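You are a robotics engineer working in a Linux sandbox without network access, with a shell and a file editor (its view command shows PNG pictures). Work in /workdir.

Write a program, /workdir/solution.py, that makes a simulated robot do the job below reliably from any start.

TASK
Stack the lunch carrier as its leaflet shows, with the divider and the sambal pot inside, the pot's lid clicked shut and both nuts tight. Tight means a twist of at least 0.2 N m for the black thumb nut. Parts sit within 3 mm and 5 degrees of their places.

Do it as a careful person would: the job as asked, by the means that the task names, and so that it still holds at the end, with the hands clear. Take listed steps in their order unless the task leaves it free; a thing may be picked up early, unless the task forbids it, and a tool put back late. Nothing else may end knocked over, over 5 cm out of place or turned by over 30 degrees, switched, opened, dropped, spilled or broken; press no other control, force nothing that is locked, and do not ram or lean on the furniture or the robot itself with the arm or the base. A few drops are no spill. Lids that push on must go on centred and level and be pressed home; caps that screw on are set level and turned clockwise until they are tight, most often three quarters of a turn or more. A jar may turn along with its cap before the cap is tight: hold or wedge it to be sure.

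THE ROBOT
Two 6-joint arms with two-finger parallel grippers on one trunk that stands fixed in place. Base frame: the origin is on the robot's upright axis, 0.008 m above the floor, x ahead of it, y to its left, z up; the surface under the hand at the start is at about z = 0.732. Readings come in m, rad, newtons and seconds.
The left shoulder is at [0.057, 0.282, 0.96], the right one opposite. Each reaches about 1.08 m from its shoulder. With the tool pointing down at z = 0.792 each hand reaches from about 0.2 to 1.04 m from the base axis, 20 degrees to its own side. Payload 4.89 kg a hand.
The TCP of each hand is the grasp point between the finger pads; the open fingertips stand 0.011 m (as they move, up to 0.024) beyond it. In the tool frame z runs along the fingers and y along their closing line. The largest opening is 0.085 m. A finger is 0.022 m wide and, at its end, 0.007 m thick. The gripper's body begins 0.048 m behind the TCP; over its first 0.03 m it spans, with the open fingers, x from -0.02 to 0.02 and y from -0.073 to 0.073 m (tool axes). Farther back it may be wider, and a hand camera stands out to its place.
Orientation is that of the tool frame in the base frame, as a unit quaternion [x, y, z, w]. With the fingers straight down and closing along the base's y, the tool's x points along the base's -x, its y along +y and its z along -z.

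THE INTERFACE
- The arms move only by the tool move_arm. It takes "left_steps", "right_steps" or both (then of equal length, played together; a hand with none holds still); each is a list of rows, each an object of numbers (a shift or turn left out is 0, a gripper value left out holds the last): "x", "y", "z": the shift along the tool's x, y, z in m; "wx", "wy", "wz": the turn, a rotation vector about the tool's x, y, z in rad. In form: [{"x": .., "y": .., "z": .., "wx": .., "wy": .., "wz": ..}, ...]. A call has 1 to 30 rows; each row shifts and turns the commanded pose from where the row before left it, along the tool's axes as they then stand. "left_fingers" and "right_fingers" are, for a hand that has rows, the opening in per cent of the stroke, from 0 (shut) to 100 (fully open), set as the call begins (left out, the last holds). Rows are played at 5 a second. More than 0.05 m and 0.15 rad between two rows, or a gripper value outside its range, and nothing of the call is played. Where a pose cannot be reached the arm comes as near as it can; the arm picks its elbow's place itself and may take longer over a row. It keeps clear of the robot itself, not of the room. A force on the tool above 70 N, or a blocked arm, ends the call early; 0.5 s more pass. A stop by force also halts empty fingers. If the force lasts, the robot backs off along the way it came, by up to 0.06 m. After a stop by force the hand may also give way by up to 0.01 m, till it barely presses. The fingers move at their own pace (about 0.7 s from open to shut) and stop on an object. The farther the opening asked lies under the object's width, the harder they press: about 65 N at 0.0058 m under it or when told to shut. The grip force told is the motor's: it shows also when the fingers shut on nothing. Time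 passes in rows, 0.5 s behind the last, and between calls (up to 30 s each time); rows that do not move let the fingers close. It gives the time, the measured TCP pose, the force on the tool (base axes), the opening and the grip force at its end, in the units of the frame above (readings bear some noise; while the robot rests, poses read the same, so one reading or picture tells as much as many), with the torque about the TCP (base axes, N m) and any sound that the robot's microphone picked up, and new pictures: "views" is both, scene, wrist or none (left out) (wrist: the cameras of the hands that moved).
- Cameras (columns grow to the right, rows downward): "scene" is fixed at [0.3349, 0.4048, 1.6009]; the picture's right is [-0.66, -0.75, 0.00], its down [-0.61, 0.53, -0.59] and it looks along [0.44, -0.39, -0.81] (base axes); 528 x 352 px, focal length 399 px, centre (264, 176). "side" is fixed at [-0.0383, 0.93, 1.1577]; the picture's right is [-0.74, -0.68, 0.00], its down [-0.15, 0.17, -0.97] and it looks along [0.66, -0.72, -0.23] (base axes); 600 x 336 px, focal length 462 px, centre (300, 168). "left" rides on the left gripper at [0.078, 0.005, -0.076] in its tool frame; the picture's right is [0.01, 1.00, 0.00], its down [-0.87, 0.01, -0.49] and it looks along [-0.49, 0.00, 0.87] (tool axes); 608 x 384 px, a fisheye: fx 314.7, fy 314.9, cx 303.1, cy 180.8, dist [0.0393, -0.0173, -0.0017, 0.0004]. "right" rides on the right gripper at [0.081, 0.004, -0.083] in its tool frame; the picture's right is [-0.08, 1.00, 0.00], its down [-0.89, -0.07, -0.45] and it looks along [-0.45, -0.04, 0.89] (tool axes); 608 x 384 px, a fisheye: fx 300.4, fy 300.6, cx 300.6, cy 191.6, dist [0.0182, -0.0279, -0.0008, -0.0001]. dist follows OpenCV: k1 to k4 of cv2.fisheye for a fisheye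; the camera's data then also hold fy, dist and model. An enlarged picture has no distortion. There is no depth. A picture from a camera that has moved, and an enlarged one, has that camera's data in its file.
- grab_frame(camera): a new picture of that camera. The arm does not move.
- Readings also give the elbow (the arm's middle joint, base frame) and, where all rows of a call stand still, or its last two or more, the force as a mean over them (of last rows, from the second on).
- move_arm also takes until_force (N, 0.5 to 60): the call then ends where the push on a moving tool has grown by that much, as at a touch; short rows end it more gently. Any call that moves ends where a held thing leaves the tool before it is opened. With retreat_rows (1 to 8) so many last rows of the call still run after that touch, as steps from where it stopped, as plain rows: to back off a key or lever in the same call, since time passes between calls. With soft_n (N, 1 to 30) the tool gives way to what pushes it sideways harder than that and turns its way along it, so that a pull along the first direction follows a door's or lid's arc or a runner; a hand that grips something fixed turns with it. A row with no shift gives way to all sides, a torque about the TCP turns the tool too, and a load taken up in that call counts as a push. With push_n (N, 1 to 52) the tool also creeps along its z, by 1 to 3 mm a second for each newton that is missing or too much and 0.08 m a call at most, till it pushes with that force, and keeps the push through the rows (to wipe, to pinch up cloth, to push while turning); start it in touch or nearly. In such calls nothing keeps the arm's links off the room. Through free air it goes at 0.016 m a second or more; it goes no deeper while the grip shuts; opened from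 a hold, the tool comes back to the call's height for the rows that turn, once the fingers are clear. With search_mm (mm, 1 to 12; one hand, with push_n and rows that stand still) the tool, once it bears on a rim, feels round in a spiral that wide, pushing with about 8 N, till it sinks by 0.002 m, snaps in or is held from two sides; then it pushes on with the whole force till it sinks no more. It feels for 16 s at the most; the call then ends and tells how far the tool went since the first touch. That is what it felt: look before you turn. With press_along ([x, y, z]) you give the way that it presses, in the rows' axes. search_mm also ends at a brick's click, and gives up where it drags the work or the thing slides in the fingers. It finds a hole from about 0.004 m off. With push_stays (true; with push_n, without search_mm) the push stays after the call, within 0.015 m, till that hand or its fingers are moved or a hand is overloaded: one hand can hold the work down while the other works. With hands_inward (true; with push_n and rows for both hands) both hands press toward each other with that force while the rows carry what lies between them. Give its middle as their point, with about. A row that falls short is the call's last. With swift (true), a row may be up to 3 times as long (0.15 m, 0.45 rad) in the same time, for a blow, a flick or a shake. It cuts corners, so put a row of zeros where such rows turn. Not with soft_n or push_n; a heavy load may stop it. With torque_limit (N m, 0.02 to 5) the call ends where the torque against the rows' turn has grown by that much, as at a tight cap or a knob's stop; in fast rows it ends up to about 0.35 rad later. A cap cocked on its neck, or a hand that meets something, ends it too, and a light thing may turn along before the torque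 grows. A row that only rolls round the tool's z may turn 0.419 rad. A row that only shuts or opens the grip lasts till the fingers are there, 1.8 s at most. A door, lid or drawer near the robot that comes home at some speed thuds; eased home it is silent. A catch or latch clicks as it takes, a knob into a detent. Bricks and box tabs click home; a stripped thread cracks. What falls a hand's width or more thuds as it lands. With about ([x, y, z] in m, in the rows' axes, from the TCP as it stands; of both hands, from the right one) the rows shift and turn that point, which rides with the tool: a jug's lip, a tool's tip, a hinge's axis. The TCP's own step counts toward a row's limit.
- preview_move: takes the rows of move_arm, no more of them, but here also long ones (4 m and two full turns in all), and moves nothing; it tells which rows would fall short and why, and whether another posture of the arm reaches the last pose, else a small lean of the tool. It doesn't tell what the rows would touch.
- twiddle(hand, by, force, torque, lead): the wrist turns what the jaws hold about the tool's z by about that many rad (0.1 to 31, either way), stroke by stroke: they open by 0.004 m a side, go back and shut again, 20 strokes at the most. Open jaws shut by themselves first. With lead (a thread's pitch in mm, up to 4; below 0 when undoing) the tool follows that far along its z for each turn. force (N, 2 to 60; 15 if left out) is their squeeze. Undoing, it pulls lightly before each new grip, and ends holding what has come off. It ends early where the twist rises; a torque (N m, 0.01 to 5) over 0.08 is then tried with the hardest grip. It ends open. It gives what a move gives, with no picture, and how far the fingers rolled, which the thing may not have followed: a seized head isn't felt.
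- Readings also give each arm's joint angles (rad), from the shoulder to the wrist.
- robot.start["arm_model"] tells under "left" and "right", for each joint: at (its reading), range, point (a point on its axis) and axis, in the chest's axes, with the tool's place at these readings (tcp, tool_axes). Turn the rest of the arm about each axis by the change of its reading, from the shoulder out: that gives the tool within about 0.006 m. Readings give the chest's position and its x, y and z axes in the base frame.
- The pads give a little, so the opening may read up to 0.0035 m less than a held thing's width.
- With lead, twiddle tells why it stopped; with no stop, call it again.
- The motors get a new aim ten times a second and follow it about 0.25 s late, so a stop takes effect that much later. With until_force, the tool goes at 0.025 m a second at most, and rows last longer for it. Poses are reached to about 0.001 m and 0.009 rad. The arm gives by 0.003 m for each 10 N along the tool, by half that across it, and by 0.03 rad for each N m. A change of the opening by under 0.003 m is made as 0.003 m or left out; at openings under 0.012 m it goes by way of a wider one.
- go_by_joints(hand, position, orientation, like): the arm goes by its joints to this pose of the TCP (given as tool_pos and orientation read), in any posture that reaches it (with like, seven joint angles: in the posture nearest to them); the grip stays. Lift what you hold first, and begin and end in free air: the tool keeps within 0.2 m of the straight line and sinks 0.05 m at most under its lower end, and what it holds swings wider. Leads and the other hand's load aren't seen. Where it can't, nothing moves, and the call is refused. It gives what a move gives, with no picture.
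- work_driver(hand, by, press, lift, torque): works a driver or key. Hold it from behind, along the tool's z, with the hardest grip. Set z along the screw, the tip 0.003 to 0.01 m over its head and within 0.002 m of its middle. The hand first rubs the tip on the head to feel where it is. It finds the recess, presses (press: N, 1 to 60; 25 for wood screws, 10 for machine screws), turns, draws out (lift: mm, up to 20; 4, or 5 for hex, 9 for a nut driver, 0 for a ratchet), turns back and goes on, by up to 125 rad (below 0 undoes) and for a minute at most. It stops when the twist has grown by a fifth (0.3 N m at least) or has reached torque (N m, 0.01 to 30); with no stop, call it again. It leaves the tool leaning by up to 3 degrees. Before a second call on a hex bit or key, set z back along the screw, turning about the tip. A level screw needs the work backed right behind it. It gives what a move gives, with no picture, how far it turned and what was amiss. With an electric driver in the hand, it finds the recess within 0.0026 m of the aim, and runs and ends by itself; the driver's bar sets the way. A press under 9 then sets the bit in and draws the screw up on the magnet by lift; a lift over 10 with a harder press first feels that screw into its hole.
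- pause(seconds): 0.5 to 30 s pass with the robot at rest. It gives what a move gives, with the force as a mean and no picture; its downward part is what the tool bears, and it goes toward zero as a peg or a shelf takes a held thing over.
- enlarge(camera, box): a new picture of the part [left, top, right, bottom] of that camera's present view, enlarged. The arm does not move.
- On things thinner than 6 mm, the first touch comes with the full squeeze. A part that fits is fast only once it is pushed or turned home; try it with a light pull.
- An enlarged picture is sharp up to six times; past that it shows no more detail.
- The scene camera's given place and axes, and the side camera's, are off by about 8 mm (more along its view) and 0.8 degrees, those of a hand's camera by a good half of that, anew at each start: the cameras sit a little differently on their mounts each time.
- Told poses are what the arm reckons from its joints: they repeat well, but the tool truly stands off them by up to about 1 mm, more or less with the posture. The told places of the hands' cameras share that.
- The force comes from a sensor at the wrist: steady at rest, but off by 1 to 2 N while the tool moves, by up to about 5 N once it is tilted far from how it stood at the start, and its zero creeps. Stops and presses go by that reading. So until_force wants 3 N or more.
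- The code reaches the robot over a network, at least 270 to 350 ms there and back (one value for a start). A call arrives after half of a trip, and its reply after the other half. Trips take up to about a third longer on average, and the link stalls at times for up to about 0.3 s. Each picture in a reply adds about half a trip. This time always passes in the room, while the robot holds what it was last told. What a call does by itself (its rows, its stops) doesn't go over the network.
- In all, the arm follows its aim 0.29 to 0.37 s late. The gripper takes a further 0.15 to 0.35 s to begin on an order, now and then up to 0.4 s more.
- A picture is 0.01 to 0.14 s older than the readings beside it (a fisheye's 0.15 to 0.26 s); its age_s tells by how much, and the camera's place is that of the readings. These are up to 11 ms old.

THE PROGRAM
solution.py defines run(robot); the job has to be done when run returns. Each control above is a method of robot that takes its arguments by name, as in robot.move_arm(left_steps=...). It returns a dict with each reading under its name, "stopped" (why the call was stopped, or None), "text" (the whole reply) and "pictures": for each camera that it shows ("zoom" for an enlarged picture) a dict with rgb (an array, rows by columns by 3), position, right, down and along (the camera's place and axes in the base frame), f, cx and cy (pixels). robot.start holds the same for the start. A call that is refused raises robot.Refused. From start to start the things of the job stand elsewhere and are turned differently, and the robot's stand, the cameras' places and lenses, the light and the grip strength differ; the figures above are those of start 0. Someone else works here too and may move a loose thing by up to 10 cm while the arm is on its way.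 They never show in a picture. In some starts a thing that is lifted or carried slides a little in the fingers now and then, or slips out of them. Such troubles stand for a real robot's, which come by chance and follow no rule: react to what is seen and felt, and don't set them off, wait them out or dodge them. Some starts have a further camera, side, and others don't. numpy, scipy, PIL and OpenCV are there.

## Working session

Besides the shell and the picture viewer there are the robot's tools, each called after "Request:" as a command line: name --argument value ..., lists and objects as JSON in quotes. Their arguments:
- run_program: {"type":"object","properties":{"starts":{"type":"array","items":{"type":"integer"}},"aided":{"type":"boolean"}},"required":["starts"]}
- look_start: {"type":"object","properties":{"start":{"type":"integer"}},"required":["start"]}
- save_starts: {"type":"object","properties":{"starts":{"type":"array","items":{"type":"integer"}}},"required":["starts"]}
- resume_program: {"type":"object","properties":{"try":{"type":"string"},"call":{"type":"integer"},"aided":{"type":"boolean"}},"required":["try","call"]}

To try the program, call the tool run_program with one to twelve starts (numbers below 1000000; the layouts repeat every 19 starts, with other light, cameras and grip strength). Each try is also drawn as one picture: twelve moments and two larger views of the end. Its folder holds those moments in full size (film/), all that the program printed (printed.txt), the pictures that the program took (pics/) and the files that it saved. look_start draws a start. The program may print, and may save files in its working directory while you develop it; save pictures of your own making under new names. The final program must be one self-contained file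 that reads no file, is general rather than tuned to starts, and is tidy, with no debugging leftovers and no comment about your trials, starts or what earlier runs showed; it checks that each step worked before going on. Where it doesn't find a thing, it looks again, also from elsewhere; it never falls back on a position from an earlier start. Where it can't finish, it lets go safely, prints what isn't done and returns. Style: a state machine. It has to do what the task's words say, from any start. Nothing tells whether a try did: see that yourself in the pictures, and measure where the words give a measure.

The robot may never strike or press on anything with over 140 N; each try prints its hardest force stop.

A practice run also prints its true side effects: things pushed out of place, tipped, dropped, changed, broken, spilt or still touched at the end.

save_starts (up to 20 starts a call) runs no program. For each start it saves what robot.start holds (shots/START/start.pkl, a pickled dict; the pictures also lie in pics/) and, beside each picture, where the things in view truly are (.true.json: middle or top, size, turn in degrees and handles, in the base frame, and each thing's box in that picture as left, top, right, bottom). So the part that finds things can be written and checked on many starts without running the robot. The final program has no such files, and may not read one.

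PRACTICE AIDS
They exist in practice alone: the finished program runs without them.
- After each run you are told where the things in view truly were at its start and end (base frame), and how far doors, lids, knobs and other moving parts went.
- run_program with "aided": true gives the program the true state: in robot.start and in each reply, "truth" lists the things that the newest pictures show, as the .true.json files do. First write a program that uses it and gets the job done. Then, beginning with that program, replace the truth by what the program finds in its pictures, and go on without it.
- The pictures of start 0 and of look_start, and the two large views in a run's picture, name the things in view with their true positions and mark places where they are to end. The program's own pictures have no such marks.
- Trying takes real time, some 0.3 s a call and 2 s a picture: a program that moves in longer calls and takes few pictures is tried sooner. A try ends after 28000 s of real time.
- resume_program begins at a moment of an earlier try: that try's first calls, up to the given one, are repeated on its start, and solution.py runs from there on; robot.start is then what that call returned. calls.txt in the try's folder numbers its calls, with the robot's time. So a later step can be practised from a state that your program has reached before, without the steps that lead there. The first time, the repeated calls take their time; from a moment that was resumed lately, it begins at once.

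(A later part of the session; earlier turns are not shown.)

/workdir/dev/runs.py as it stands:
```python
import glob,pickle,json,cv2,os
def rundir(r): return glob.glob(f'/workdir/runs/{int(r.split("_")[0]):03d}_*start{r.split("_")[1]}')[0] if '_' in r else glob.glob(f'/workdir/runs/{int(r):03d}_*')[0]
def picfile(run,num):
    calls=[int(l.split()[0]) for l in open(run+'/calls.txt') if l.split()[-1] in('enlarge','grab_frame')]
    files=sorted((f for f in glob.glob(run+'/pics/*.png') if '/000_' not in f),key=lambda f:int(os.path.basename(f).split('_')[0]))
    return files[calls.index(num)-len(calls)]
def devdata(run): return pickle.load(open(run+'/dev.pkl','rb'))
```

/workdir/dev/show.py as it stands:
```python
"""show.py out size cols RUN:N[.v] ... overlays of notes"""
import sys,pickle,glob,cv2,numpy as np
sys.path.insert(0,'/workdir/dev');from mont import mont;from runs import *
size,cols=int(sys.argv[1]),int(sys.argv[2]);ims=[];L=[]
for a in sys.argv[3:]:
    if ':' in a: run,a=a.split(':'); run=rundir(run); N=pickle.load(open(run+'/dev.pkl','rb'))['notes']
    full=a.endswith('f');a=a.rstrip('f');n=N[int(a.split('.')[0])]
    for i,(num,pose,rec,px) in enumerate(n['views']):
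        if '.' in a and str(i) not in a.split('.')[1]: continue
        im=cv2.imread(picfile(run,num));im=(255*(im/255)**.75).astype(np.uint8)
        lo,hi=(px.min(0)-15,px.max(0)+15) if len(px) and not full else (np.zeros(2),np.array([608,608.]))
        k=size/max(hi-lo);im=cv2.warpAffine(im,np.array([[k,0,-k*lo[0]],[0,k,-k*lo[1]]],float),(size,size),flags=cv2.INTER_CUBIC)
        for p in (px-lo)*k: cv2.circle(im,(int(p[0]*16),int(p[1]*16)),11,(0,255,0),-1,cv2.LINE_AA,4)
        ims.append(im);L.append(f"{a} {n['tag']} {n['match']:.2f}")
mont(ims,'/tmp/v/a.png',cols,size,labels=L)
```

Request:
run_program --starts '[43,45,46,47,48,50,52,53,54,56]' --aided true

```text
start 43: the program ran to its end; ended at 1354 s after 564 calls; force stops 0; side effects: none; picture: runs/022_start43/film.png
truly, at the start (base frame, m): green tin middle [0.742, 0.056, 0.828], turned 87.0 degrees; blue divider middle [0.873, -0.358, 0.764], turned 98.0 degrees; yellow tin middle [0.606, 0.253, 0.772], turned 45.0 degrees; sambal pot middle [0.628, -0.104, 0.752], turned 94.0 degrees; red tin middle [0.824, 0.31, 0.772], turned -15.0 degrees; green lid middle [0.838, -0.164, 0.755], turned 145.0 degrees; carrying handle middle [0.716, -0.218, 0.771], turned 105.0 degrees; orange lid middle [0.671, -0.236, 0.747], turned 2.0 degrees; black thumb nut middle [0.6, -0.341, 0.738], turned -86.0 degrees; black thumb nut middle [0.735, -0.339, 0.749], turned -174.0 degrees; tin board middle [0.739, 0.282, 0.736], turned -84.0 degrees; lid board middle [0.778, -0.241, 0.743], turned -77.0 degrees
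truly, at the end (base frame, m): green tin middle [0.743, 0.054, 0.828], turned 84.0 degrees; blue divider middle [0.742, 0.054, 0.757], turned 84.0 degrees; yellow tin middle [0.743, 0.053, 0.814], turned 85.0 degrees; sambal pot middle [0.742, 0.054, 0.808], turned 180.0 degrees; red tin middle [0.743, 0.054, 0.869], turned 84.0 degrees; green lid middle [0.744, 0.054, 0.907], turned 85.0 degrees; carrying handle middle [0.744, 0.054, 0.932], turned -96.0 degrees; orange lid middle [0.742, 0.054, 0.824], turned 27.0 degrees; black thumb nut middle [0.735, -0.025, 0.915], turned 18.0 degrees; black thumb nut middle [0.751, 0.133, 0.915], turned 146.0 degrees; checked tea towel middle [0.732, 0.587, 0.753], its own corners [[0.704, 0.658, 0.731], [0.819, 0.654, 0.731], [0.735, 0.526, 0.731], [0.597, 0.558, 0.731]], 21% lying open

start 45: the program ran to its end; ended at 1197 s after 540 calls; force stops 0; side effects: none; picture: runs/022_start45/film.png
truly, at the start (base frame, m): green tin middle [0.668, 0.025, 0.833], turned -98.0 degrees; blue divider middle [0.813, -0.324, 0.768], turned -79.0 degrees; yellow tin middle [0.735, 0.327, 0.775], turned 153.0 degrees; sambal pot middle [0.57, -0.048, 0.751], turned -127.0 degrees; red tin middle [0.548, 0.253, 0.775], turned -31.0 degrees; green lid middle [0.785, -0.18, 0.759], turned 93.0 degrees; carrying handle middle [0.559, -0.176, 0.772], turned 40.0 degrees; orange lid middle [0.709, -0.315, 0.752], turned 179.0 degrees; black thumb nut middle [0.592, -0.29, 0.753], turned -149.0 degrees; black thumb nut middle [0.512, -0.321, 0.743], turned -36.0 degrees; tin board middle [0.678, 0.276, 0.739], turned -71.0 degrees; lid board middle [0.716, -0.222, 0.747], turned -78.0 degrees; checked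 tea towel middle [0.703, 0.586, 0.757], its own corners [[0.679, 0.659, 0.736], [0.794, 0.647, 0.736], [0.702, 0.525, 0.736], [0.566, 0.566, 0.736]], 21% lying open
truly, at the end (base frame, m): green tin middle [0.669, 0.026, 0.833], turned -100.0 degrees; blue divider middle [0.67, 0.025, 0.762], turned -100.0 degrees; yellow tin middle [0.67, 0.026, 0.819], turned -99.0 degrees; sambal pot middle [0.67, 0.025, 0.813], turned -137.0 degrees; red tin middle [0.67, 0.025, 0.874], turned 80.0 degrees; green lid middle [0.67, 0.025, 0.913], turned 80.0 degrees; carrying handle middle [0.67, 0.025, 0.938], turned 80.0 degrees; orange lid middle [0.67, 0.025, 0.829], turned -161.0 degrees; black thumb nut middle [0.656, -0.053, 0.92], turned -62.0 degrees; black thumb nut middle [0.683, 0.104, 0.921], turned -122.0 degrees; checked tea towel middle [0.703, 0.586, 0.757], its own corners [[0.679, 0.659, 0.736], [0.794, 0.647, 0.736], [0.702, 0.525, 0.736], [0.566, 0.566, 0.736]], 21% lying open; lid board middle [0.716, -0.222, 0.747], turned -78.0 degrees; tin board middle [0.678, 0.276, 0.739], turned -71.0 degrees

start 46: the program ran to its end; ended at 1347 s after 536 calls; force stops 0; side effects: none; picture: runs/022_start46/film.png
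truly, at the start (base frame, m): green tin middle [0.727, 0.029, 0.832], turned 25.0 degrees; blue divider middle [0.813, -0.262, 0.775], turned 95.0 degrees; yellow tin middle [0.706, 0.33, 0.783], turned 172.0 degrees; sambal pot middle [0.578, 0.06, 0.759], turned 151.0 degrees; red tin middle [0.509, 0.284, 0.783], turned 134.0 degrees; green lid middle [0.805, -0.166, 0.766], turned 13.0 degrees; carrying handle middle [0.669, -0.167, 0.781], turned 102.0 degrees; orange lid middle [0.621, -0.237, 0.76], turned 49.0 degrees; black thumb nut middle [0.68, -0.273, 0.761], turned -13.0 degrees; black thumb nut middle [0.599, -0.29, 0.752], turned -6.0 degrees; tin board middle [0.628, 0.297, 0.75], turned -82.0 degrees; lid board middle [0.739, -0.199, 0.756], turned -74.0 degrees; lunch carrier leaflet middle [0.961, 0.092, 0.877], turned -82.0 degrees; checked tea towel middle [0.63, 0.603, 0.767], its own corners [[0.597, 0.672, 0.746], [0.713, 0.674, 0.746], [0.636, 0.542, 0.746], [0.496, 0.567, 0.746]], 21% lying open
truly, at the end (base frame, m): green tin middle [0.728, 0.03, 0.832], turned 23.0 degrees; blue divider middle [0.728, 0.031, 0.769], turned 23.0 degrees; yellow tin middle [0.728, 0.029, 0.82], turned -157.0 degrees; sambal pot middle [0.727, 0.029, 0.814], turned 122.0 degrees; red tin middle [0.728, 0.03, 0.869], turned -157.0 degrees; green lid middle [0.729, 0.031, 0.903], turned 23.0 degrees; carrying handle middle [0.728, 0.029, 0.926], turned -158.0 degrees; orange lid middle [0.727, 0.029, 0.828], turned 28.0 degrees; black thumb nut middle [0.793, 0.058, 0.91], turned -71.0 degrees; black thumb nut middle [0.663, 0.002, 0.91], turned 87.0 degrees; checked tea towel middle [0.63, 0.603, 0.767], its own corners [[0.597, 0.672, 0.746],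 [0.713, 0.674, 0.746], [0.636, 0.542, 0.746], [0.496, 0.567, 0.746]], 21% lying open; tin board middle [0.628, 0.297, 0.75], turned -82.0 degrees; lid board middle [0.739, -0.199, 0.756], turned -74.0 degrees
pick: the sambal pot has been moved

start 47: the program ran to its end; ended at 1457 s after 581 calls; force stops 0; side effects: none; picture: runs/022_start47/film.png
truly, at the start (base frame, m): green tin middle [0.73, 0.043, 0.835], turned -173.0 degrees; blue divider middle [0.828, -0.293, 0.771], turned 92.0 degrees; yellow tin middle [0.763, 0.37, 0.778], turned 98.0 degrees; sambal pot middle [0.534, 0.145, 0.754], turned -87.0 degrees; red tin middle [0.555, 0.341, 0.778], turned -168.0 degrees; green lid middle [0.777, -0.161, 0.762], turned 1.0 degrees; carrying handle middle [0.656, -0.176, 0.778], turned -72.0 degrees; orange lid middle [0.579, -0.237, 0.754], turned 36.0 degrees; black thumb nut middle [0.556, -0.335, 0.745], turned 25.0 degrees; black thumb nut middle [0.523, -0.281, 0.745], turned 112.0 degrees; lid board middle [0.71, -0.22, 0.75], turned -72.0 degrees; tin board middle [0.682, 0.372, 0.742], turned -76.0 degrees
truly, at the end (base frame, m): green tin middle [0.732, 0.043, 0.835], turned -175.0 degrees; blue divider middle [0.732, 0.041, 0.764], turned 5.0 degrees; yellow tin middle [0.732, 0.044, 0.821], turned -174.0 degrees; sambal pot middle [0.731, 0.043, 0.815], turned -99.0 degrees; red tin middle [0.732, 0.042, 0.876], turned -174.0 degrees; green lid middle [0.732, 0.044, 0.914], turned 5.0 degrees; carrying handle middle [0.732, 0.042, 0.94], turned 5.0 degrees; orange lid middle [0.731, 0.043, 0.831], turned 22.0 degrees; black thumb nut middle [0.811, 0.05, 0.922], turned 23.0 degrees; black thumb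 nut middle [0.653, 0.036, 0.922], turned -96.0 degrees; tin board middle [0.681, 0.372, 0.742], turned -76.0 degrees; checked tea towel middle [0.683, 0.619, 0.76], its own corners [[0.657, 0.691, 0.738], [0.772, 0.683, 0.738], [0.684, 0.558, 0.738], [0.546, 0.595, 0.738]], 21% lying open; lid board middle [0.71, -0.22, 0.75], turned -72.0 degrees
pick: the sambal pot has been moved
carry: the right arm was stopped in row 6 (right hand): the held thing left the tool; the commanded pose is now the measured one

start 48: the program ran to its end; ended at 1407 s after 607 calls; force stops 0; side effects: none; picture: runs/022_start48/film.png
truly, at the start (base frame, m): green tin middle [0.748, -0.045, 0.826], turned 53.0 degrees; blue divider middle [0.917, -0.368, 0.77], turned 81.0 degrees; yellow tin middle [0.853, 0.222, 0.777], turned -147.0 degrees; sambal pot middle [0.652, -0.139, 0.755], turned 109.0 degrees; red tin middle [0.665, 0.284, 0.777], turned -151.0 degrees; green lid middle [0.92, -0.25, 0.762], turned 40.0 degrees; carrying handle middle [0.805, -0.264, 0.776], turned -114.0 degrees; orange lid middle [0.758, -0.257, 0.756], turned 118.0 degrees; black thumb nut middle [0.68, -0.318, 0.748], turned 74.0 degrees; black thumb nut middle [0.793, -0.359, 0.757], turned -91.0 degrees; tin board middle [0.762, 0.212, 0.746], turned -87.0 degrees; lid board middle [0.846, -0.292, 0.752], turned -85.0 degrees
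truly, at the end (base frame, m): green tin middle [0.746, -0.047, 0.826], turned 52.0 degrees; blue divider middle [0.746, -0.047, 0.764], turned 52.0 degrees; yellow tin middle [0.747, -0.046, 0.814], turned -127.0 degrees; sambal pot middle [0.747, -0.046, 0.809], turned 113.0 degrees; red tin middle [0.746, -0.046, 0.862], turned -127.0 degrees; green lid middle [0.747, -0.046, 0.895], turned 53.0 degrees; carrying handle middle [0.747, -0.047, 0.917], turned -128.0 degrees; orange lid middle [0.747, -0.046, 0.822], turned -180.0 degrees; black thumb nut middle [0.789, 0.008, 0.902], turned -10.0 degrees; black thumb nut middle [0.704, -0.102, 0.902], turned 34.0 degrees; checked tea towel middle [0.725, 0.528, 0.763], its own corners [[0.689, 0.596, 0.742], [0.804, 0.603, 0.742], [0.734, 0.467, 0.742], [0.592, 0.486, 0.742]], 21% lying open
carry: the right arm was stopped in row 8 (right hand): the held thing left the tool; the commanded pose is now the measured one
find_part: the thumb nut isn't where it was seen
pick: there is no room to take the thumb nut

start 50: the program ran to its end; ended at 1415 s after 605 calls; force stops 0; side effects: none; picture: runs/022_start50/film.png
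truly, at the start (base frame, m): green tin middle [0.736, 0.059, 0.841], turned 87.0 degrees; blue divider middle [0.817, -0.338, 0.776], turned 92.0 degrees; yellow tin middle [0.771, 0.333, 0.784], turned -18.0 degrees; sambal pot middle [0.591, -0.025, 0.759], turned 144.0 degrees; red tin middle [0.636, 0.264, 0.784], turned -60.0 degrees; green lid middle [0.825, -0.159, 0.767], turned 38.0 degrees; carrying handle middle [0.714, -0.173, 0.783], turned 104.0 degrees; orange lid middle [0.626, -0.141, 0.76], turned 107.0 degrees; black thumb nut middle [0.568, -0.356, 0.75], turned -5.0 degrees; black thumb nut middle [0.607, -0.245, 0.761], turned -154.0 degrees; tin board middle [0.702, 0.305, 0.748], turned -71.0 degrees; lid board middle [0.738, -0.22, 0.755], turned -88.0 degrees; checked tea towel middle [0.718, 0.603, 0.765], its own corners [[0.693, 0.675, 0.743], [0.808, 0.665, 0.743], [0.717, 0.542, 0.743], [0.581, 0.582, 0.743]], 21% lying open
truly, at the end (base frame, m): green tin middle [0.737, 0.061, 0.841], turned 82.0 degrees; blue divider middle [0.738, 0.062, 0.77], turned 82.0 degrees; yellow tin middle [0.738, 0.061, 0.827], turned 83.0 degrees; sambal pot middle [0.738, 0.062, 0.821], turned 170.0 degrees; red tin middle [0.737, 0.062, 0.883], turned 83.0 degrees; green lid middle [0.738, 0.061, 0.921], turned 83.0 degrees; carrying handle middle [0.738, 0.061, 0.947], turned -98.0 degrees; orange lid middle [0.738, 0.062, 0.837], turned 139.0 degrees; black thumb nut middle [0.726, -0.018, 0.929], turned -145.0 degrees; black thumb nut middle [0.747, 0.141, 0.929], turned -84.0 degrees; checked tea towel middle [0.718, 0.603, 0.765], its own corners [[0.693, 0.675, 0.743], [0.808, 0.665, 0.743], [0.717, 0.542, 0.743], [0.581, 0.582, 0.743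]], 21% lying open; tin board middle [0.702, 0.305, 0.748], turned -71.0 degrees; lid board middle [0.738, -0.221, 0.755], turned -88.0 degrees
pick: the sambal pot has been moved
pick: the sambal pot has to be righted
pick: the sambal pot has to be righted

start 52: the program ran to its end; ended at 1308 s after 541 calls; force stops 0; side effects: none; picture: runs/022_start52/film.png
truly, at the start (base frame, m): green tin middle [0.611, 0.052, 0.824], turned -78.0 degrees; blue divider middle [0.742, -0.35, 0.765], turned 108.0 degrees; yellow tin middle [0.528, 0.276, 0.773], turned -30.0 degrees; sambal pot middle [0.504, -0.024, 0.75], turned 107.0 degrees; red tin middle [0.681, 0.305, 0.773], turned -98.0 degrees; green lid middle [0.773, -0.201, 0.757], turned -143.0 degrees; carrying handle middle [0.648, -0.197, 0.771], turned 102.0 degrees; orange lid middle [0.577, -0.179, 0.75], turned 29.0 degrees; black thumb nut middle [0.625, -0.312, 0.752], turned -82.0 degrees; black thumb nut middle [0.486, -0.266, 0.742], turned -45.0 degrees; lid board middle [0.687, -0.256, 0.746], turned -90.0 degrees; tin board middle [0.6, 0.306, 0.74], turned -81.0 degrees; checked tea towel middle [0.625, 0.582, 0.757], its own corners [[0.596, 0.653, 0.736], [0.711, 0.649, 0.736], [0.628, 0.521, 0.736], [0.489, 0.553, 0.736]], 21% lying open
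truly, at the end (base frame, m): green tin middle [0.612, 0.051, 0.824], turned -81.0 degrees; blue divider middle [0.612, 0.051, 0.759], turned 99.0 degrees; yellow tin middle [0.612, 0.051, 0.811], turned -81.0 degrees; sambal pot middle [0.613, 0.052, 0.806], turned 86.0 degrees; red tin middle [0.613, 0.051, 0.861], turned 99.0 degrees; green lid middle [0.613, 0.05, 0.896], turned -81.0 degrees; carrying handle middle [0.613, 0.051, 0.919], turned 99.0 degrees; orange lid middle [0.613, 0.052, 0.82], turned -1.0 degrees; black thumb nut middle [0.624, -0.021, 0.903], turned -162.0 degrees; black thumb nut middle [0.601, 0.123, 0.904], turned 87.0 degrees; checked tea towel middle [0.625, 0.582, 0.757], its own corners [[0.596, 0.653, 0.736], [0.711, 0.649, 0.736], [0.628, 0.521, 0.736], [0.489, 0.553, 0.736]], 21% lying open; tin board middle [0.6, 0.306, 0.74], turned -81.0 degrees; lid board middle [0.687, -0.256, 0.746], turned -90.0 degrees

start 53: the program ran to its end; ended at 1227 s after 546 calls; force stops 0; side effects: none; picture: runs/022_start53/film.png
truly, at the start (base frame, m): green tin middle [0.811, -0.006, 0.822], turned 62.0 degrees; blue divider middle [0.826, -0.329, 0.764], turned 105.0 degrees; yellow tin middle [0.674, 0.286, 0.771], turned -171.0 degrees; sambal pot middle [0.572, 0.04, 0.749], turned -91.0 degrees; red tin middle [0.856, 0.271, 0.771], turned -13.0 degrees; green lid middle [0.783, -0.197, 0.756], turned -164.0 degrees; carrying handle middle [0.678, -0.237, 0.77], turned 101.0 degrees; orange lid middle [0.622, -0.251, 0.749], turned 126.0 degrees; black thumb nut middle [0.535, -0.245, 0.741], turned -76.0 degrees; black thumb nut middle [0.589, -0.32, 0.741], turned 81.0 degrees; lid board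 middle [0.744, -0.261, 0.745], turned -79.0 degrees; tin board middle [0.77, 0.268, 0.739], turned -94.0 degrees
truly, at the end (base frame, m): green tin middle [0.812, -0.006, 0.822], turned 59.0 degrees; blue divider middle [0.813, -0.006, 0.758], turned 59.0 degrees; yellow tin middle [0.812, -0.006, 0.81], turned -121.0 degrees; sambal pot middle [0.812, -0.006, 0.804], turned -82.0 degrees; red tin middle [0.813, -0.006, 0.86], turned 60.0 degrees; green lid middle [0.812, -0.005, 0.894], turned -120.0 degrees; carrying handle middle [0.813, -0.006, 0.918], turned -121.0 degrees; orange lid middle [0.812, -0.006, 0.818], turned 126.0 degrees; black thumb nut middle [0.775, -0.068, 0.902], turned -3.0 degrees; black thumb nut middle [0.849, 0.057, 0.902], turned -22.0 degrees; lid board middle [0.744, -0.261, 0.745], turned -79.0 degrees

start 54: the program ran to its end; ended at 1375 s after 597 calls; force stops 0; side effects: none; picture: runs/022_start54/film.png
truly, at the start (base frame, m): green tin middle [0.772, 0.076, 0.838], turned 93.0 degrees; blue divider middle [0.864, -0.311, 0.778], turned 103.0 degrees; yellow tin middle [0.593, 0.268, 0.785], turned 121.0 degrees; sambal pot middle [0.572, -0.042, 0.762], turned 157.0 degrees; red tin middle [0.797, 0.342, 0.785], turned -119.0 degrees; green lid middle [0.851, -0.137, 0.769], turned -65.0 degrees; carrying handle middle [0.715, -0.156, 0.784], turned 86.0 degrees; orange lid middle [0.643, -0.144, 0.762], turned 43.0 degrees; black thumb nut middle [0.729, -0.311, 0.764], turned -108.0 degrees; black thumb nut middle [0.612, -0.263, 0.754], turned 32.0 degrees; tin board middle [0.725, 0.307, 0.751], turned -81.0 degrees; checked tea towel middle [0.709, 0.627, 0.769], its own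 corners [[0.679, 0.697, 0.747], [0.794, 0.696, 0.747], [0.714, 0.566, 0.747], [0.574, 0.595, 0.747]], 21% lying open; lid board middle [0.782, -0.202, 0.758], turned -75.0 degrees
truly, at the end (base frame, m): green tin middle [0.772, 0.076, 0.838], turned 90.0 degrees; blue divider middle [0.772, 0.075, 0.772], turned 90.0 degrees; yellow tin middle [0.773, 0.075, 0.825], turned 90.0 degrees; sambal pot middle [0.773, 0.075, 0.819], turned 130.0 degrees; red tin middle [0.772, 0.076, 0.876], turned 91.0 degrees; green lid middle [0.773, 0.075, 0.912], turned -89.0 degrees; carrying handle middle [0.773, 0.075, 0.936], turned 90.0 degrees; orange lid middle [0.773, 0.075, 0.834], turned 14.0 degrees; black thumb nut middle [0.772, 0.15, 0.92], turned 55.0 degrees; black thumb nut middle [0.773, 0.001, 0.919], turned -18.0 degrees; checked tea towel middle [0.709, 0.627, 0.769], its own corners [[0.679, 0.697, 0.747], [0.794, 0.696, 0.747], [0.714, 0.566, 0.747], [0.574, 0.595, 0.747]], 21% lying open; tin board middle [0.725, 0.307, 0.751], turned -81.0 degrees
pick: the right arm was stopped in row 1 (right hand): the held thing left the tool; the commanded pose is now the measured one
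pick: the right arm was stopped in row 4 (right hand): the held thing left the tool; the commanded pose is now the measured one
pick: the sambal pot has been moved

start 56: the program ran to its end; ended at 1496 s after 635 calls; force stops 0; side effects: none; picture: runs/022_start56/film.png
truly, at the start (base frame, m): green tin middle [0.813, 0.059, 0.837], turned -163.0 degrees; blue divider middle [0.922, -0.31, 0.773], turned 105.0 degrees; yellow tin middle [0.776, 0.327, 0.781], turned 154.0 degrees; sambal pot middle [0.604, 0.066, 0.756], turned -15.0 degrees; red tin middle [0.569, 0.29, 0.781], turned 62.0 degrees; green lid middle [0.907, -0.178, 0.764], turned 64.0 degrees; carrying handle middle [0.703, -0.167, 0.78], turned -169.0 degrees; orange lid middle [0.71, -0.257, 0.756], turned -44.0 degrees; black thumb nut middle [0.646, -0.348, 0.747], turned -35.0 degrees; black thumb nut middle [0.792, -0.357, 0.758], turned -143.0 degrees; lid board middle [0.834, -0.236, 0.752], turned -73.0 degrees; tin board middle [0.706, 0.279, 0.745], turned -72.0 degrees
truly, at the end (base frame, m): green tin middle [0.807, 0.064, 0.837], turned -158.0 degrees; blue divider middle [0.806, 0.065, 0.766], turned -158.0 degrees; yellow tin middle [0.808, 0.064, 0.823], turned -158.0 degrees; sambal pot middle [0.807, 0.065, 0.817], turned -31.0 degrees; red tin middle [0.808, 0.063, 0.878], turned 22.0 degrees; green lid middle [0.808, 0.064, 0.917], turned 22.0 degrees; carrying handle middle [0.807, 0.063, 0.942], turned -158.0 degrees; orange lid middle [0.807, 0.065, 0.833], turned -52.0 degrees; black thumb nut middle [0.733, 0.033, 0.924], turned 98.0 degrees; black thumb nut middle [0.881, 0.094, 0.925], turned -164.0 degrees; checked tea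 towel middle [0.687, 0.579, 0.762], its own corners [[0.652, 0.647, 0.74], [0.767, 0.653, 0.74], [0.695, 0.519, 0.74], [0.554, 0.539, 0.74]], 21% lying open; tin board middle [0.706, 0.279, 0.745], turned -72.0 degrees
align: the handle has slid in the fingers
```

```bash
cd /workdir && . dev/env; for s in 46 47 54 50; do dev/lg 22 $s '===== FIND_PART sambal' '===== CARRY' '=====|N[0-9]+ |SETBACK|grip|tumbled|stock sambal' | cut -c1-150; echo; done
```

```text
[104 223s] ===== FIND_PART sambal pot cpu 34
[110 238s] tumbled 0.80 0.85 179.97 0.44
[110 238s] N23 part m 0.80 [578.57 60.27 745.64] yaw -0.10 tilt 0.00 likeness=0.79 found=True
[110 238s] ===== PICK sambal pot cpu 37
[110 238s] grip 0.79 [-0. -0. 0.58 0.06 0.75 0.]
[112 245s] N24 near m 0.02 [576.58 60.77 745.61] yaw -0.10 tilt 0.00 moved=[-1.98 0.5 -0.03]
[112 245s] SETBACK the sambal pot has been moved
[112 245s] ===== SEARCH sambal pot cpu 39
[117 254s] N25 stack m 0.56 [726.95 27.92 744.04] yaw 24.78 tilt 0.00 
[117 254s] N26 check m 0.20 [727.11 25.22 793.44] yaw 24.87 tilt 5.16 d=[-0.99 -2.51 -5.46 -10.02 89.5 2.]
[125 269s] stock sambal pot [([0.63 0.06 0.744] 0.81)]
[125 269s] ===== FIND_PART sambal pot cpu 48
[130 285s] tumbled 0.80 0.86 179.95 0.45
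[130 285s] N27 part m 0.80 [629.01 59.42 745.87] yaw 0.00 tilt 0.00 likeness=0.81 found=True
[130 285s] ===== PICK sambal pot cpu 50
[130 285s] grip 1.33 [0. 0.15 0.63 0.06 0.75 0.]
[132 291s] N28 near m 0.84 [628.82 59.43 745.73] yaw 0.00 tilt 0.00 moved=[-0.19 0.01 -0.15]
[139 305s] N29 load m 0.82 [628.8 58.81 789.93] yaw 0.01 tilt 0.27 d=[-0.42 -0.52 0.66 -0.97 3.75 0.12]
[139 305s] ===== INSPECT sambal pot cpu 52
[139 305s] ===== CARRY sambal pot cpu 52

[105 227s] ===== FIND_PART sambal pot cpu 34
[111 241s] tumbled 0.81 0.84 179.92 0.43
[111 241s] N23 part m 0.81 [534.81 144.98 739.3] yaw -0.11 tilt 0.00 likeness=0.82 found=True
[111 241s] ===== PICK sambal pot cpu 36
[111 241s] grip 0.60 [-0. -0. 0.53 0.14 0.74 0.]
[113 247s] N24 near m 0.01 [536.25 144.65 739.31] yaw -0.11 tilt 0.00 moved=[1.44 -0.33 0.02]
[113 247s] SETBACK the sambal pot has been moved
[113 247s] ===== SEARCH sambal pot cpu 38
[118 256s] N25 stack m 0.65 [730.62 42.97 738.46] yaw 7.57 tilt 0.00 
[118 256s] N26 check m 0.26 [728.24 42.43 789.2] yaw 7.57 tilt 0.83 d=[-2.43 -0.21 -10.53 12.21 -7.88 0.05]
[126 270s] stock sambal pot [([0.478 0.209 0.738] 0.69)]
[126 270s] ===== FIND_PART sambal pot cpu 47
[131 286s] tumbled 0.67 0.71 179.93 0.44
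[131 286s] N27 part m 0.67 [478.75 208.37 739.39] yaw -0.41 tilt 0.00 likeness=0.79 found=True
[131 286s] ===== PICK sambal pot cpu 49
[131 286s] grip 0.60 [-0.01 -0. 0.48 0.21 0.74 0.]
[133 292s] N28 near m 0.72 [478.67 208.59 739.21] yaw -0.41 tilt 0.00 moved=[-0.08 0.22 -0.18]
[140 305s] N29 load m 0.71 [478.81 209. 783.83] yaw -0.41 tilt 0.19 d=[-0.44 -0.14 0.58 -1.5 2.86 -0.]
[140 305s] ===== INSPECT sambal pot cpu 51
[140 305s] ===== CARRY sambal pot cpu 51

[104 212s] ===== FIND_PART sambal pot cpu 35
[110 224s] tumbled 0.74 0.77 179.92 0.43
[110 224s] N23 part m 0.74 [571.75 -41.99 746.4] yaw -0.23 tilt 0.00 likeness=0.78 found=True
[110 224s] ===== PICK sambal pot cpu 38
[110 224s] grip 0.72 [-0. -0. 0.57 -0.04 0.75 0.]
[112 230s] N24 near m 0.73 [571.69 -42.08 746.16] yaw -0.23 tilt 0.00 moved=[-0.06 -0.08 -0.24]
[118 241s] SETBACK the right arm was stopped in row 1 (right hand): the held thing left the tool; the commanded pose is now the measured one
[118 241s] ===== PICK sambal pot cpu 39
[118 241s] grip 0.72 [-0. -0. 0.57 -0.04 0.75 0.]
[119 244s] SETBACK the right arm was stopped in row 4 (right hand): the held thing left the tool; the commanded pose is now the measured one
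[119 244s] ===== PICK sambal pot cpu 40
[119 244s] grip 0.72 [-0. -0. 0.57 -0.04 0.75 0.]
[121 247s] N25 near m 0.25 [569.19 -44.39 746.28] yaw -0.23 tilt 0.00 moved=[-2.55 -2.4 -0.12]
[121 247s] SETBACK the sambal pot has been moved
[121 247s] ===== SEARCH sambal pot cpu 42
[126 255s] N26 stack m 0.60 [771.94 75.47 745.74] yaw 92.80 tilt 0.00 
[126 255s] N27 check m 0.23 [770.56 76.88 796.3] yaw 93.02 tilt 6.88 d=[1.47 1.31 -6.92 -59.68 -104.13 0.78]
[134 269s] stock sambal pot [([0.568 -0.047 0.746] 0.81) ([0.786 0.303 0.756] 0.36)]
[134 269s] ===== FIND_PART sambal pot cpu 51
[139 283s] tumbled 0.69 0.47 168.10 0.26
[139 283s] N28 part m 0.69 [568.08 -46.93 746.28] yaw -0.01 tilt 0.00 likeness=0.79 found=True
[139 283s] ===== PICK sambal pot cpu 54
[139 283s] grip 0.72 [-0. -0. 0.57 -0.05 0.75 0.]
[141 290s] N29 near m 0.73 [567.94 -46.65 746.27] yaw -0.01 tilt 0.00 moved=[-0.14 0.29 -0.01]
[146 299s] N30 load m 0.77 [568.5 -45.94 790.99] yaw -0.01 tilt 0.33 d=[-0.32 0.93 0.28 3.5 4.67 -0.]
[146 299s] ===== INSPECT sambal pot cpu 56
[146 299s] ===== CARRY sambal pot cpu 56

[104 220s] ===== FIND_PART sambal pot cpu 36
[110 233s] tumbled 0.83 0.86 179.73 0.43
[110 233s] N23 part m 0.82 [590.78 -25.41 742.01] yaw -0.10 tilt 0.00 likeness=0.85 found=True
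[110 233s] ===== PICK sambal pot cpu 38
[110 233s] grip 0.59 [-0. -0. 0.59 -0.03 0.74 0.]
[112 239s] N24 near m 0.00 [590.63 -25.41 742.01] yaw -0.10 tilt 0.00 moved=[-0.14 -0.01 -0.]
[112 239s] SETBACK the sambal pot has been moved
[112 239s] ===== SEARCH sambal pot cpu 40
[117 246s] N25 stack m 0.71 [737.02 59.53 740.96] yaw 86.55 tilt 0.00 
[117 246s] N26 check m 0.20 [738.28 60.57 796.42] yaw 86.82 tilt 6.83 d=[1.11 -1.2 -6.6 -110.85 -43.83 2.36]
[125 260s] stock sambal pot [([0.584 0.058 0.741] 0.85)]
[125 260s] ===== FIND_PART sambal pot cpu 48
[130 274s] tumbled 0.20 0.88 179.81 2.66
[130 274s] N27 part m 0.87 [585.53 54.71 769.87] yaw -120.18 tilt 180.00 likeness=0.94 found=True
[134 283s] tumbled 0.19 0.89 179.89 3.37
[134 283s] N28 part m 0.88 [585.38 54.73 769.86] yaw -120.02 tilt 180.00 likeness=0.74 found=True
[134 283s] ===== PICK sambal pot cpu 55
[134 283s] grip 0.41 [-0.04 0.53 0.52 -0.14 0.76 1.62]
[136 292s] N29 near m 0.76 [585.3 54.35 769.4] yaw -120.02 tilt 180.00 moved=[-0.08 -0.38 -0.46]
[141 303s] N30 load m 0.47 [585.01 54.39 813.94] yaw -120.02 tilt 179.65 d=[0.23 0.23 0.22 1.91 -5.68 -1.11]
[141 303s] SETBACK the sambal pot has to be righted
[141 303s] ===== SET_DOWN sambal pot cpu 55
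[145 316s] ===== FIND_PART sambal pot cpu 55
[150 324s] tumbled 0.18 0.63 89.93 3.60
[150 324s] N31 part m 0.62 [488.96 -139.67 763.99] yaw 44.63 tilt 90.00 likeness=0.95 found=True
[154 332s] tumbled 0.14 0.66 89.86 4.66
[154 332s] N32 part m 0.66 [488.8 -139.73 763.86] yaw 0.27 tilt 90.00 likeness=0.95 found=True
[154 332s] ===== PICK sambal pot cpu 64
[154 332s] grip 0.43 [0. -0.87 0.5 0.06 0.74 0.08]
[156 342s] N33 near m 0.83 [488.94 -139.84 763.75] yaw 177.68 tilt 90.00 moved=[0.14 -0.12 -0.11]
[165 359s] N34 load m 0.83 [488.86 -140.43 808.28] yaw 179.69 tilt 90.03 d=[0.07 -0.54 -0.09 3.78 0.59 -3.16]
[165 359s] SETBACK the sambal pot has to be righted
[165 359s] ===== SET_DOWN sambal pot cpu 64
[169 372s] ===== FIND_PART sambal pot cpu 64
[174 378s] tumbled 0.72 0.43 166.28 0.20
[174 378s] N35 part m 0.70 [499.5 60.27 741.49] yaw 0.16 tilt 0.00 likeness=0.79 found=True
[174 378s] ===== PICK sambal pot cpu 67
[174 378s] grip 0.59 [0. -0. 0.5 0.06 0.74 0.]
[176 385s] N36 near m 0.79 [500.08 60.26 741.51] yaw 0.16 tilt 0.00 moved=[0.58 -0.01 0.03]
[185 401s] N37 load m 0.78 [499.93 60.41 785.94] yaw 0.16 tilt 0.18 d=[-0.05 -0.1 0.27 -1.47 2.83 -0.02]
[185 401s] ===== INSPECT sambal pot cpu 69
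[185 401s] ===== CARRY sambal pot cpu 69
```

```bash
cd /workdir && . dev/env; python dev/sm.py 22; cat dev/tr.py
```

```text
divider | min m: carrier 0.65 part 0.78 near 0.70 load 0.61 inspect 0.60 stack 0.66 host 0.68 check 0.67
    h [-2.0, -2.0, -1.0, 0.5, 0.6, 0.9, 0.9, 0.9, 1.8, 3.8] xy max 1.7 z -1.1..2.1 tilt max 37 n 10
yellow tin | min m: part 0.61 near 0.66 load 0.62 stack 0.49 host 0.67 check 0.62
    h [-1.3, -1.2, -1.1, -0.9, -0.8, -0.6, -0.6, -0.5, -0.4, -0.3] xy max 0.8 z -0.2..0.7 tilt max 9 n 10
sambal pot | min m: part 0.62 near 0.00 load 0.47 stack 0.49 host 0.65 check 0.20
    h [-0.3, -0.0, 0.0, 0.3, 0.4, 0.4, 0.4, 0.5, 0.6, 0.8] xy max 2.7 z -10.5..1.3 tilt max 120 n 14
orange lid | min m: part 0.86 near 0.77 load 0.54 stack 0.43 host 0.56 check 0.69
    h [1.6, 1.7, 1.7, 1.8, 1.8, 1.9, 1.9, 1.9, 2.0, 2.1] xy max 1.1 z -0.7..2.5 tilt max 19 n 20
red tin | min m: part 0.66 near 0.67 load 0.58 stack 0.52 host 0.66 check 0.67
    h [-2.6, -2.4, -2.2, -2.0, -1.9, -1.6, -1.5, -1.3, -1.1, -1.1] xy max 0.4 z -0.2..0.3 tilt max 8 n 10
green lid | min m: part 0.67 near 0.62 load 0.55 stack 0.48 host 0.61 check 0.60
    h [-2.8, -1.8, -1.1, -1.0, -0.7, -0.7, -0.6, -0.4, -0.2, 0.1] xy max 0.6 z -0.2..0.4 tilt max 10 n 10
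handle | min m: part 0.23 near 0.71 load 0.64 stack 0.42 host 0.55 check 0.25
    h [-0.0, -0.0, 0.0, 0.1, 0.3, 0.4, 0.6, 0.9, 2.4, 3.6] xy max 1.1 z -5.6..0.4 tilt max 16 n 11
thumb nut | min m: part 0.00 near 0.74 load 0.52 stack 0.40 host 0.54 check 0.20
    h [4.8, 5.7, 7.8, 16.1, 16.5, 17.4, 37] xy max 2.4 z -2.4..7.8 tilt max 34 n 82
"""tr.py RUN_START from to step names... : truth per call"""
import sys,re
from runs import *
r=rundir(sys.argv[1]);d=devdata(r)['truth'];L={}
for l in open(r+'/log.txt'):
    m=re.match(r'\[(\d+) .*\. move_arm .*?\} (.* g[\d.]+)',l)
    if m: L[int(m[1])]=re.sub(r' +',' ',m[2].replace(',',''))
for k in range(*map(int,sys.argv[2:5])):
    print(k,*[f"{[round(c*1e3) for c in t['centre']]} {t.get('yaw'):.0f} t{t.get('tilt')}".replace(',','') for n in sys.argv[5:] for t in d.get(k,[]) if n in t['name'] and (n!='nut' or t['centre'][2]>.8)],'|',L.get(k,''))
```

```bash
cd /workdir && . dev/env; python - <<'E'
from runs import *
for s,ks in ((50,(109,110,112,113,120,125,130,134,150,174)),(54,range(110,147)),(46,(110,112,113,125,130)),(47,(111,112,113,125,131))):
    d=devdata(rundir(f'22_{s}'))['truth']
    for k in ks:
        x=[(t['centre'],t.get('yaw'),t.get('tilt')) for t in d.get(k,[]) if 'sambal' in t['name']]
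        if x: print(s,k,x)
E
dev/lg 22 54 '^\[112 ' '^\[122 ' | cut -c1-200; python dev/show.py 300 4 22_50:23.0f 27.0f 31.0f 35.0f
```

```text
50 109 [([0.591, -0.025, 0.759], 144.0, 0)]
50 110 [([0.591, -0.025, 0.759], 144.0, 0)]
50 112 [([0.585, 0.055, 0.759], 145.0, 0)]
50 113 [([0.585, 0.055, 0.759], 145.0, 0)]
50 120 [([0.585, 0.055, 0.759], 145.0, 0)]
50 125 [([0.585, 0.055, 0.759], 145.0, 0)]
50 130 [([0.585, 0.055, 0.759], 145.0, 0)]
50 134 [([0.585, 0.055, 0.759], 145.0, 0)]
50 150 [([0.506, -0.139, 0.764], 90.0, 90)]
50 174 [([0.499, 0.061, 0.759], 146.0, 0)]
54 110 [([0.572, -0.042, 0.762], 157.0, 0)]
54 111 [([0.572, -0.042, 0.762], 157.0, 0)]
54 112 [([0.572, -0.042, 0.762], 157.0, 0)]
54 113 [([0.572, -0.042, 0.762], 157.0, 0)]
54 114 [([0.572, -0.042, 0.762], 157.0, 0)]
54 115 [([0.572, -0.042, 0.762], 157.0, 0)]
54 116 [([0.572, -0.042, 0.762], 157.0, 0)]
54 117 [([0.572, -0.042, 0.762], 157.0, 0)]
54 118 [([0.572, -0.042, 0.762], 157.0, 0)]
54 119 [([0.569, -0.047, 0.762], 160.0, 0)]
54 120 [([0.569, -0.047, 0.762], 160.0, 0)]
54 121 [([0.569, -0.047, 0.762], 160.0, 0)]
54 122 [([0.569, -0.047, 0.762], 160.0, 0)]
54 123 [([0.569, -0.047, 0.762], 160.0, 0)]
54 124 [([0.569, -0.047, 0.762], 160.0, 0)]
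54 125 [([0.569, -0.047, 0.762], 160.0, 0)]
54 126 [([0.569, -0.047, 0.762], 160.0, 0)]
54 127 [([0.569, -0.047, 0.762], 160.0, 0)]
54 128 [([0.569, -0.047, 0.762], 160.0, 0)]
54 129 [([0.569, -0.047, 0.762], 160.0, 0)]
54 130 [([0.569, -0.047, 0.762], 160.0, 0)]
54 131 [([0.569, -0.047, 0.762], 160.0, 0)]
54 132 [([0.569, -0.047, 0.762], 160.0, 0)]
54 133 [([0.569, -0.047, 0.762], 160.0, 0)]
54 134 [([0.569, -0.047, 0.762], 160.0, 0)]
54 135 [([0.569, -0.047, 0.762], 160.0, 0)]
54 136 [([0.569, -0.047, 0.762], 160.0, 0)]
54 137 [([0.569, -0.047, 0.762], 160.0, 0)]
54 138 [([0.569, -0.047, 0.762], 160.0, 0)]
54 139 [([0.569, -0.047, 0.762], 160.0, 0)]
54 140 [([0.569, -0.047, 0.762], 160.0, 0)]
54 141 [([0.569, -0.047, 0.762], 160.0, 0)]
54 142 [([0.569, -0.047, 0.762], 160.0, 0)]
54 143 [([0.569, -0.047, 0.762], 160.0, 0)]
54 144 [([0.568, -0.046, 0.762], 160.0, 0)]
54 145 [([0.569, -0.046, 0.807], 160.0, 0)]
54 146 [([0.569, -0.046, 0.807], 160.0, 0)]
46 110 [([0.578, 0.06, 0.759], 151.0, 0)]
46 112 [([0.629, 0.06, 0.759], 150.0, 0)]
46 113 [([0.629, 0.06, 0.759], 150.0, 0)]
46 125 [([0.629, 0.06, 0.759], 150.0, 0)]
46 130 [([0.629, 0.06, 0.759], 150.0, 0)]
47 111 [([0.534, 0.145, 0.754], -87.0, 0)]
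47 112 [([0.478, 0.208, 0.754], -85.0, 0)]
47 113 [([0.478, 0.208, 0.754], -85.0, 0)]
47 125 [([0.478, 0.208, 0.754], -85.0, 0)]
47 131 [([0.478, 0.208, 0.754], -85.0, 0)]
[112 230s] N24 near m 0.73 [571.69 -42.08 746.16] yaw -0.23 tilt 0.00 moved=[-0.06 -0.08 -0.24]
[113 234s] . {right: 10 until_force: 4.0} [572. -42.1 779.9] F[-0.1 -0.6 0.4] T[0.06 -0.01 0.01] o57.0 g0.1 
[114 235s] . {right: 1 f: 51.91} [572. -42.1 779.9] F[-0.1 -0.5 0.4] T[0.05 0.0 0.01] o44.2 g0.2 
[115 237s] . {right: 1 f: 47.44} [572. -42.1 779.9] F[-0.1 -0.5 0.7] T[0.05 0.0 0.01] o41.6 g1.9 
[116 239s] . {right: 1 f: 51.91} [572. -42.1 779.9] F[-0.2 -0.5 0.4] T[0.07 -0.02 0.0] o44.5 g0.1 
[117 240s] . {right: 1 f: 46.97} [572. -42.1 780.3] F[0.0 -0.6 1.2] T[0.07 -0.01 0.0] o39.7 g36.7 
[118 241s] . {right: 7} [571.9 -42. 786.4] F[0.1 -0.5 0.5] T[0.05 0.02 -0.02] o41.6 g2.6 {stopped: stopped in row 1 (right hand): the held thing left the tool; the comman
[118 241s] SETBACK the right arm was stopped in row 1 (right hand): the held thing left the tool; the commanded pose is now the measured one
[118 241s] ===== PICK sambal pot cpu 39
[118 241s] grip 0.72 [-0. -0. 0.57 -0.04 0.75 0.]
[119 244s] . {right: 4} [572. -42.3 825.7] F[0.1 -0.4 0.4] T[0.04 0.01 -0.01] o44.8 g2.2 {stopped: stopped in row 4 (right hand): the held thing left the tool; the comman
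[119 244s] SETBACK the right arm was stopped in row 4 (right hand): the held thing left the tool; the commanded pose is now the measured one
[119 244s] ===== PICK sambal pot cpu 40
[119 244s] grip 0.72 [-0. -0. 0.57 -0.04 0.75 0.]
[120 247s] . {right: 3} [572. -42.3 825.6] F[0.0 -0.6 0.4] T[0.08 -0.01 0.0] o40.3 g0.0 
[121 247s] N25 near m 0.25 [569.19 -44.39 746.28] yaw -0.23 tilt 0.00 moved=[-2.55 -2.4 -0.12]
[121 247s] SETBACK the sambal pot has been moved
[121 247s] ===== SEARCH sambal pot cpu 42
[122 250s] . {right: 1 f: 100.0} [572. -42.3 825.6] F[0.3 -0.3 0.3] T[0.04 0.03 -0.01] o85.1 g0.0 
```

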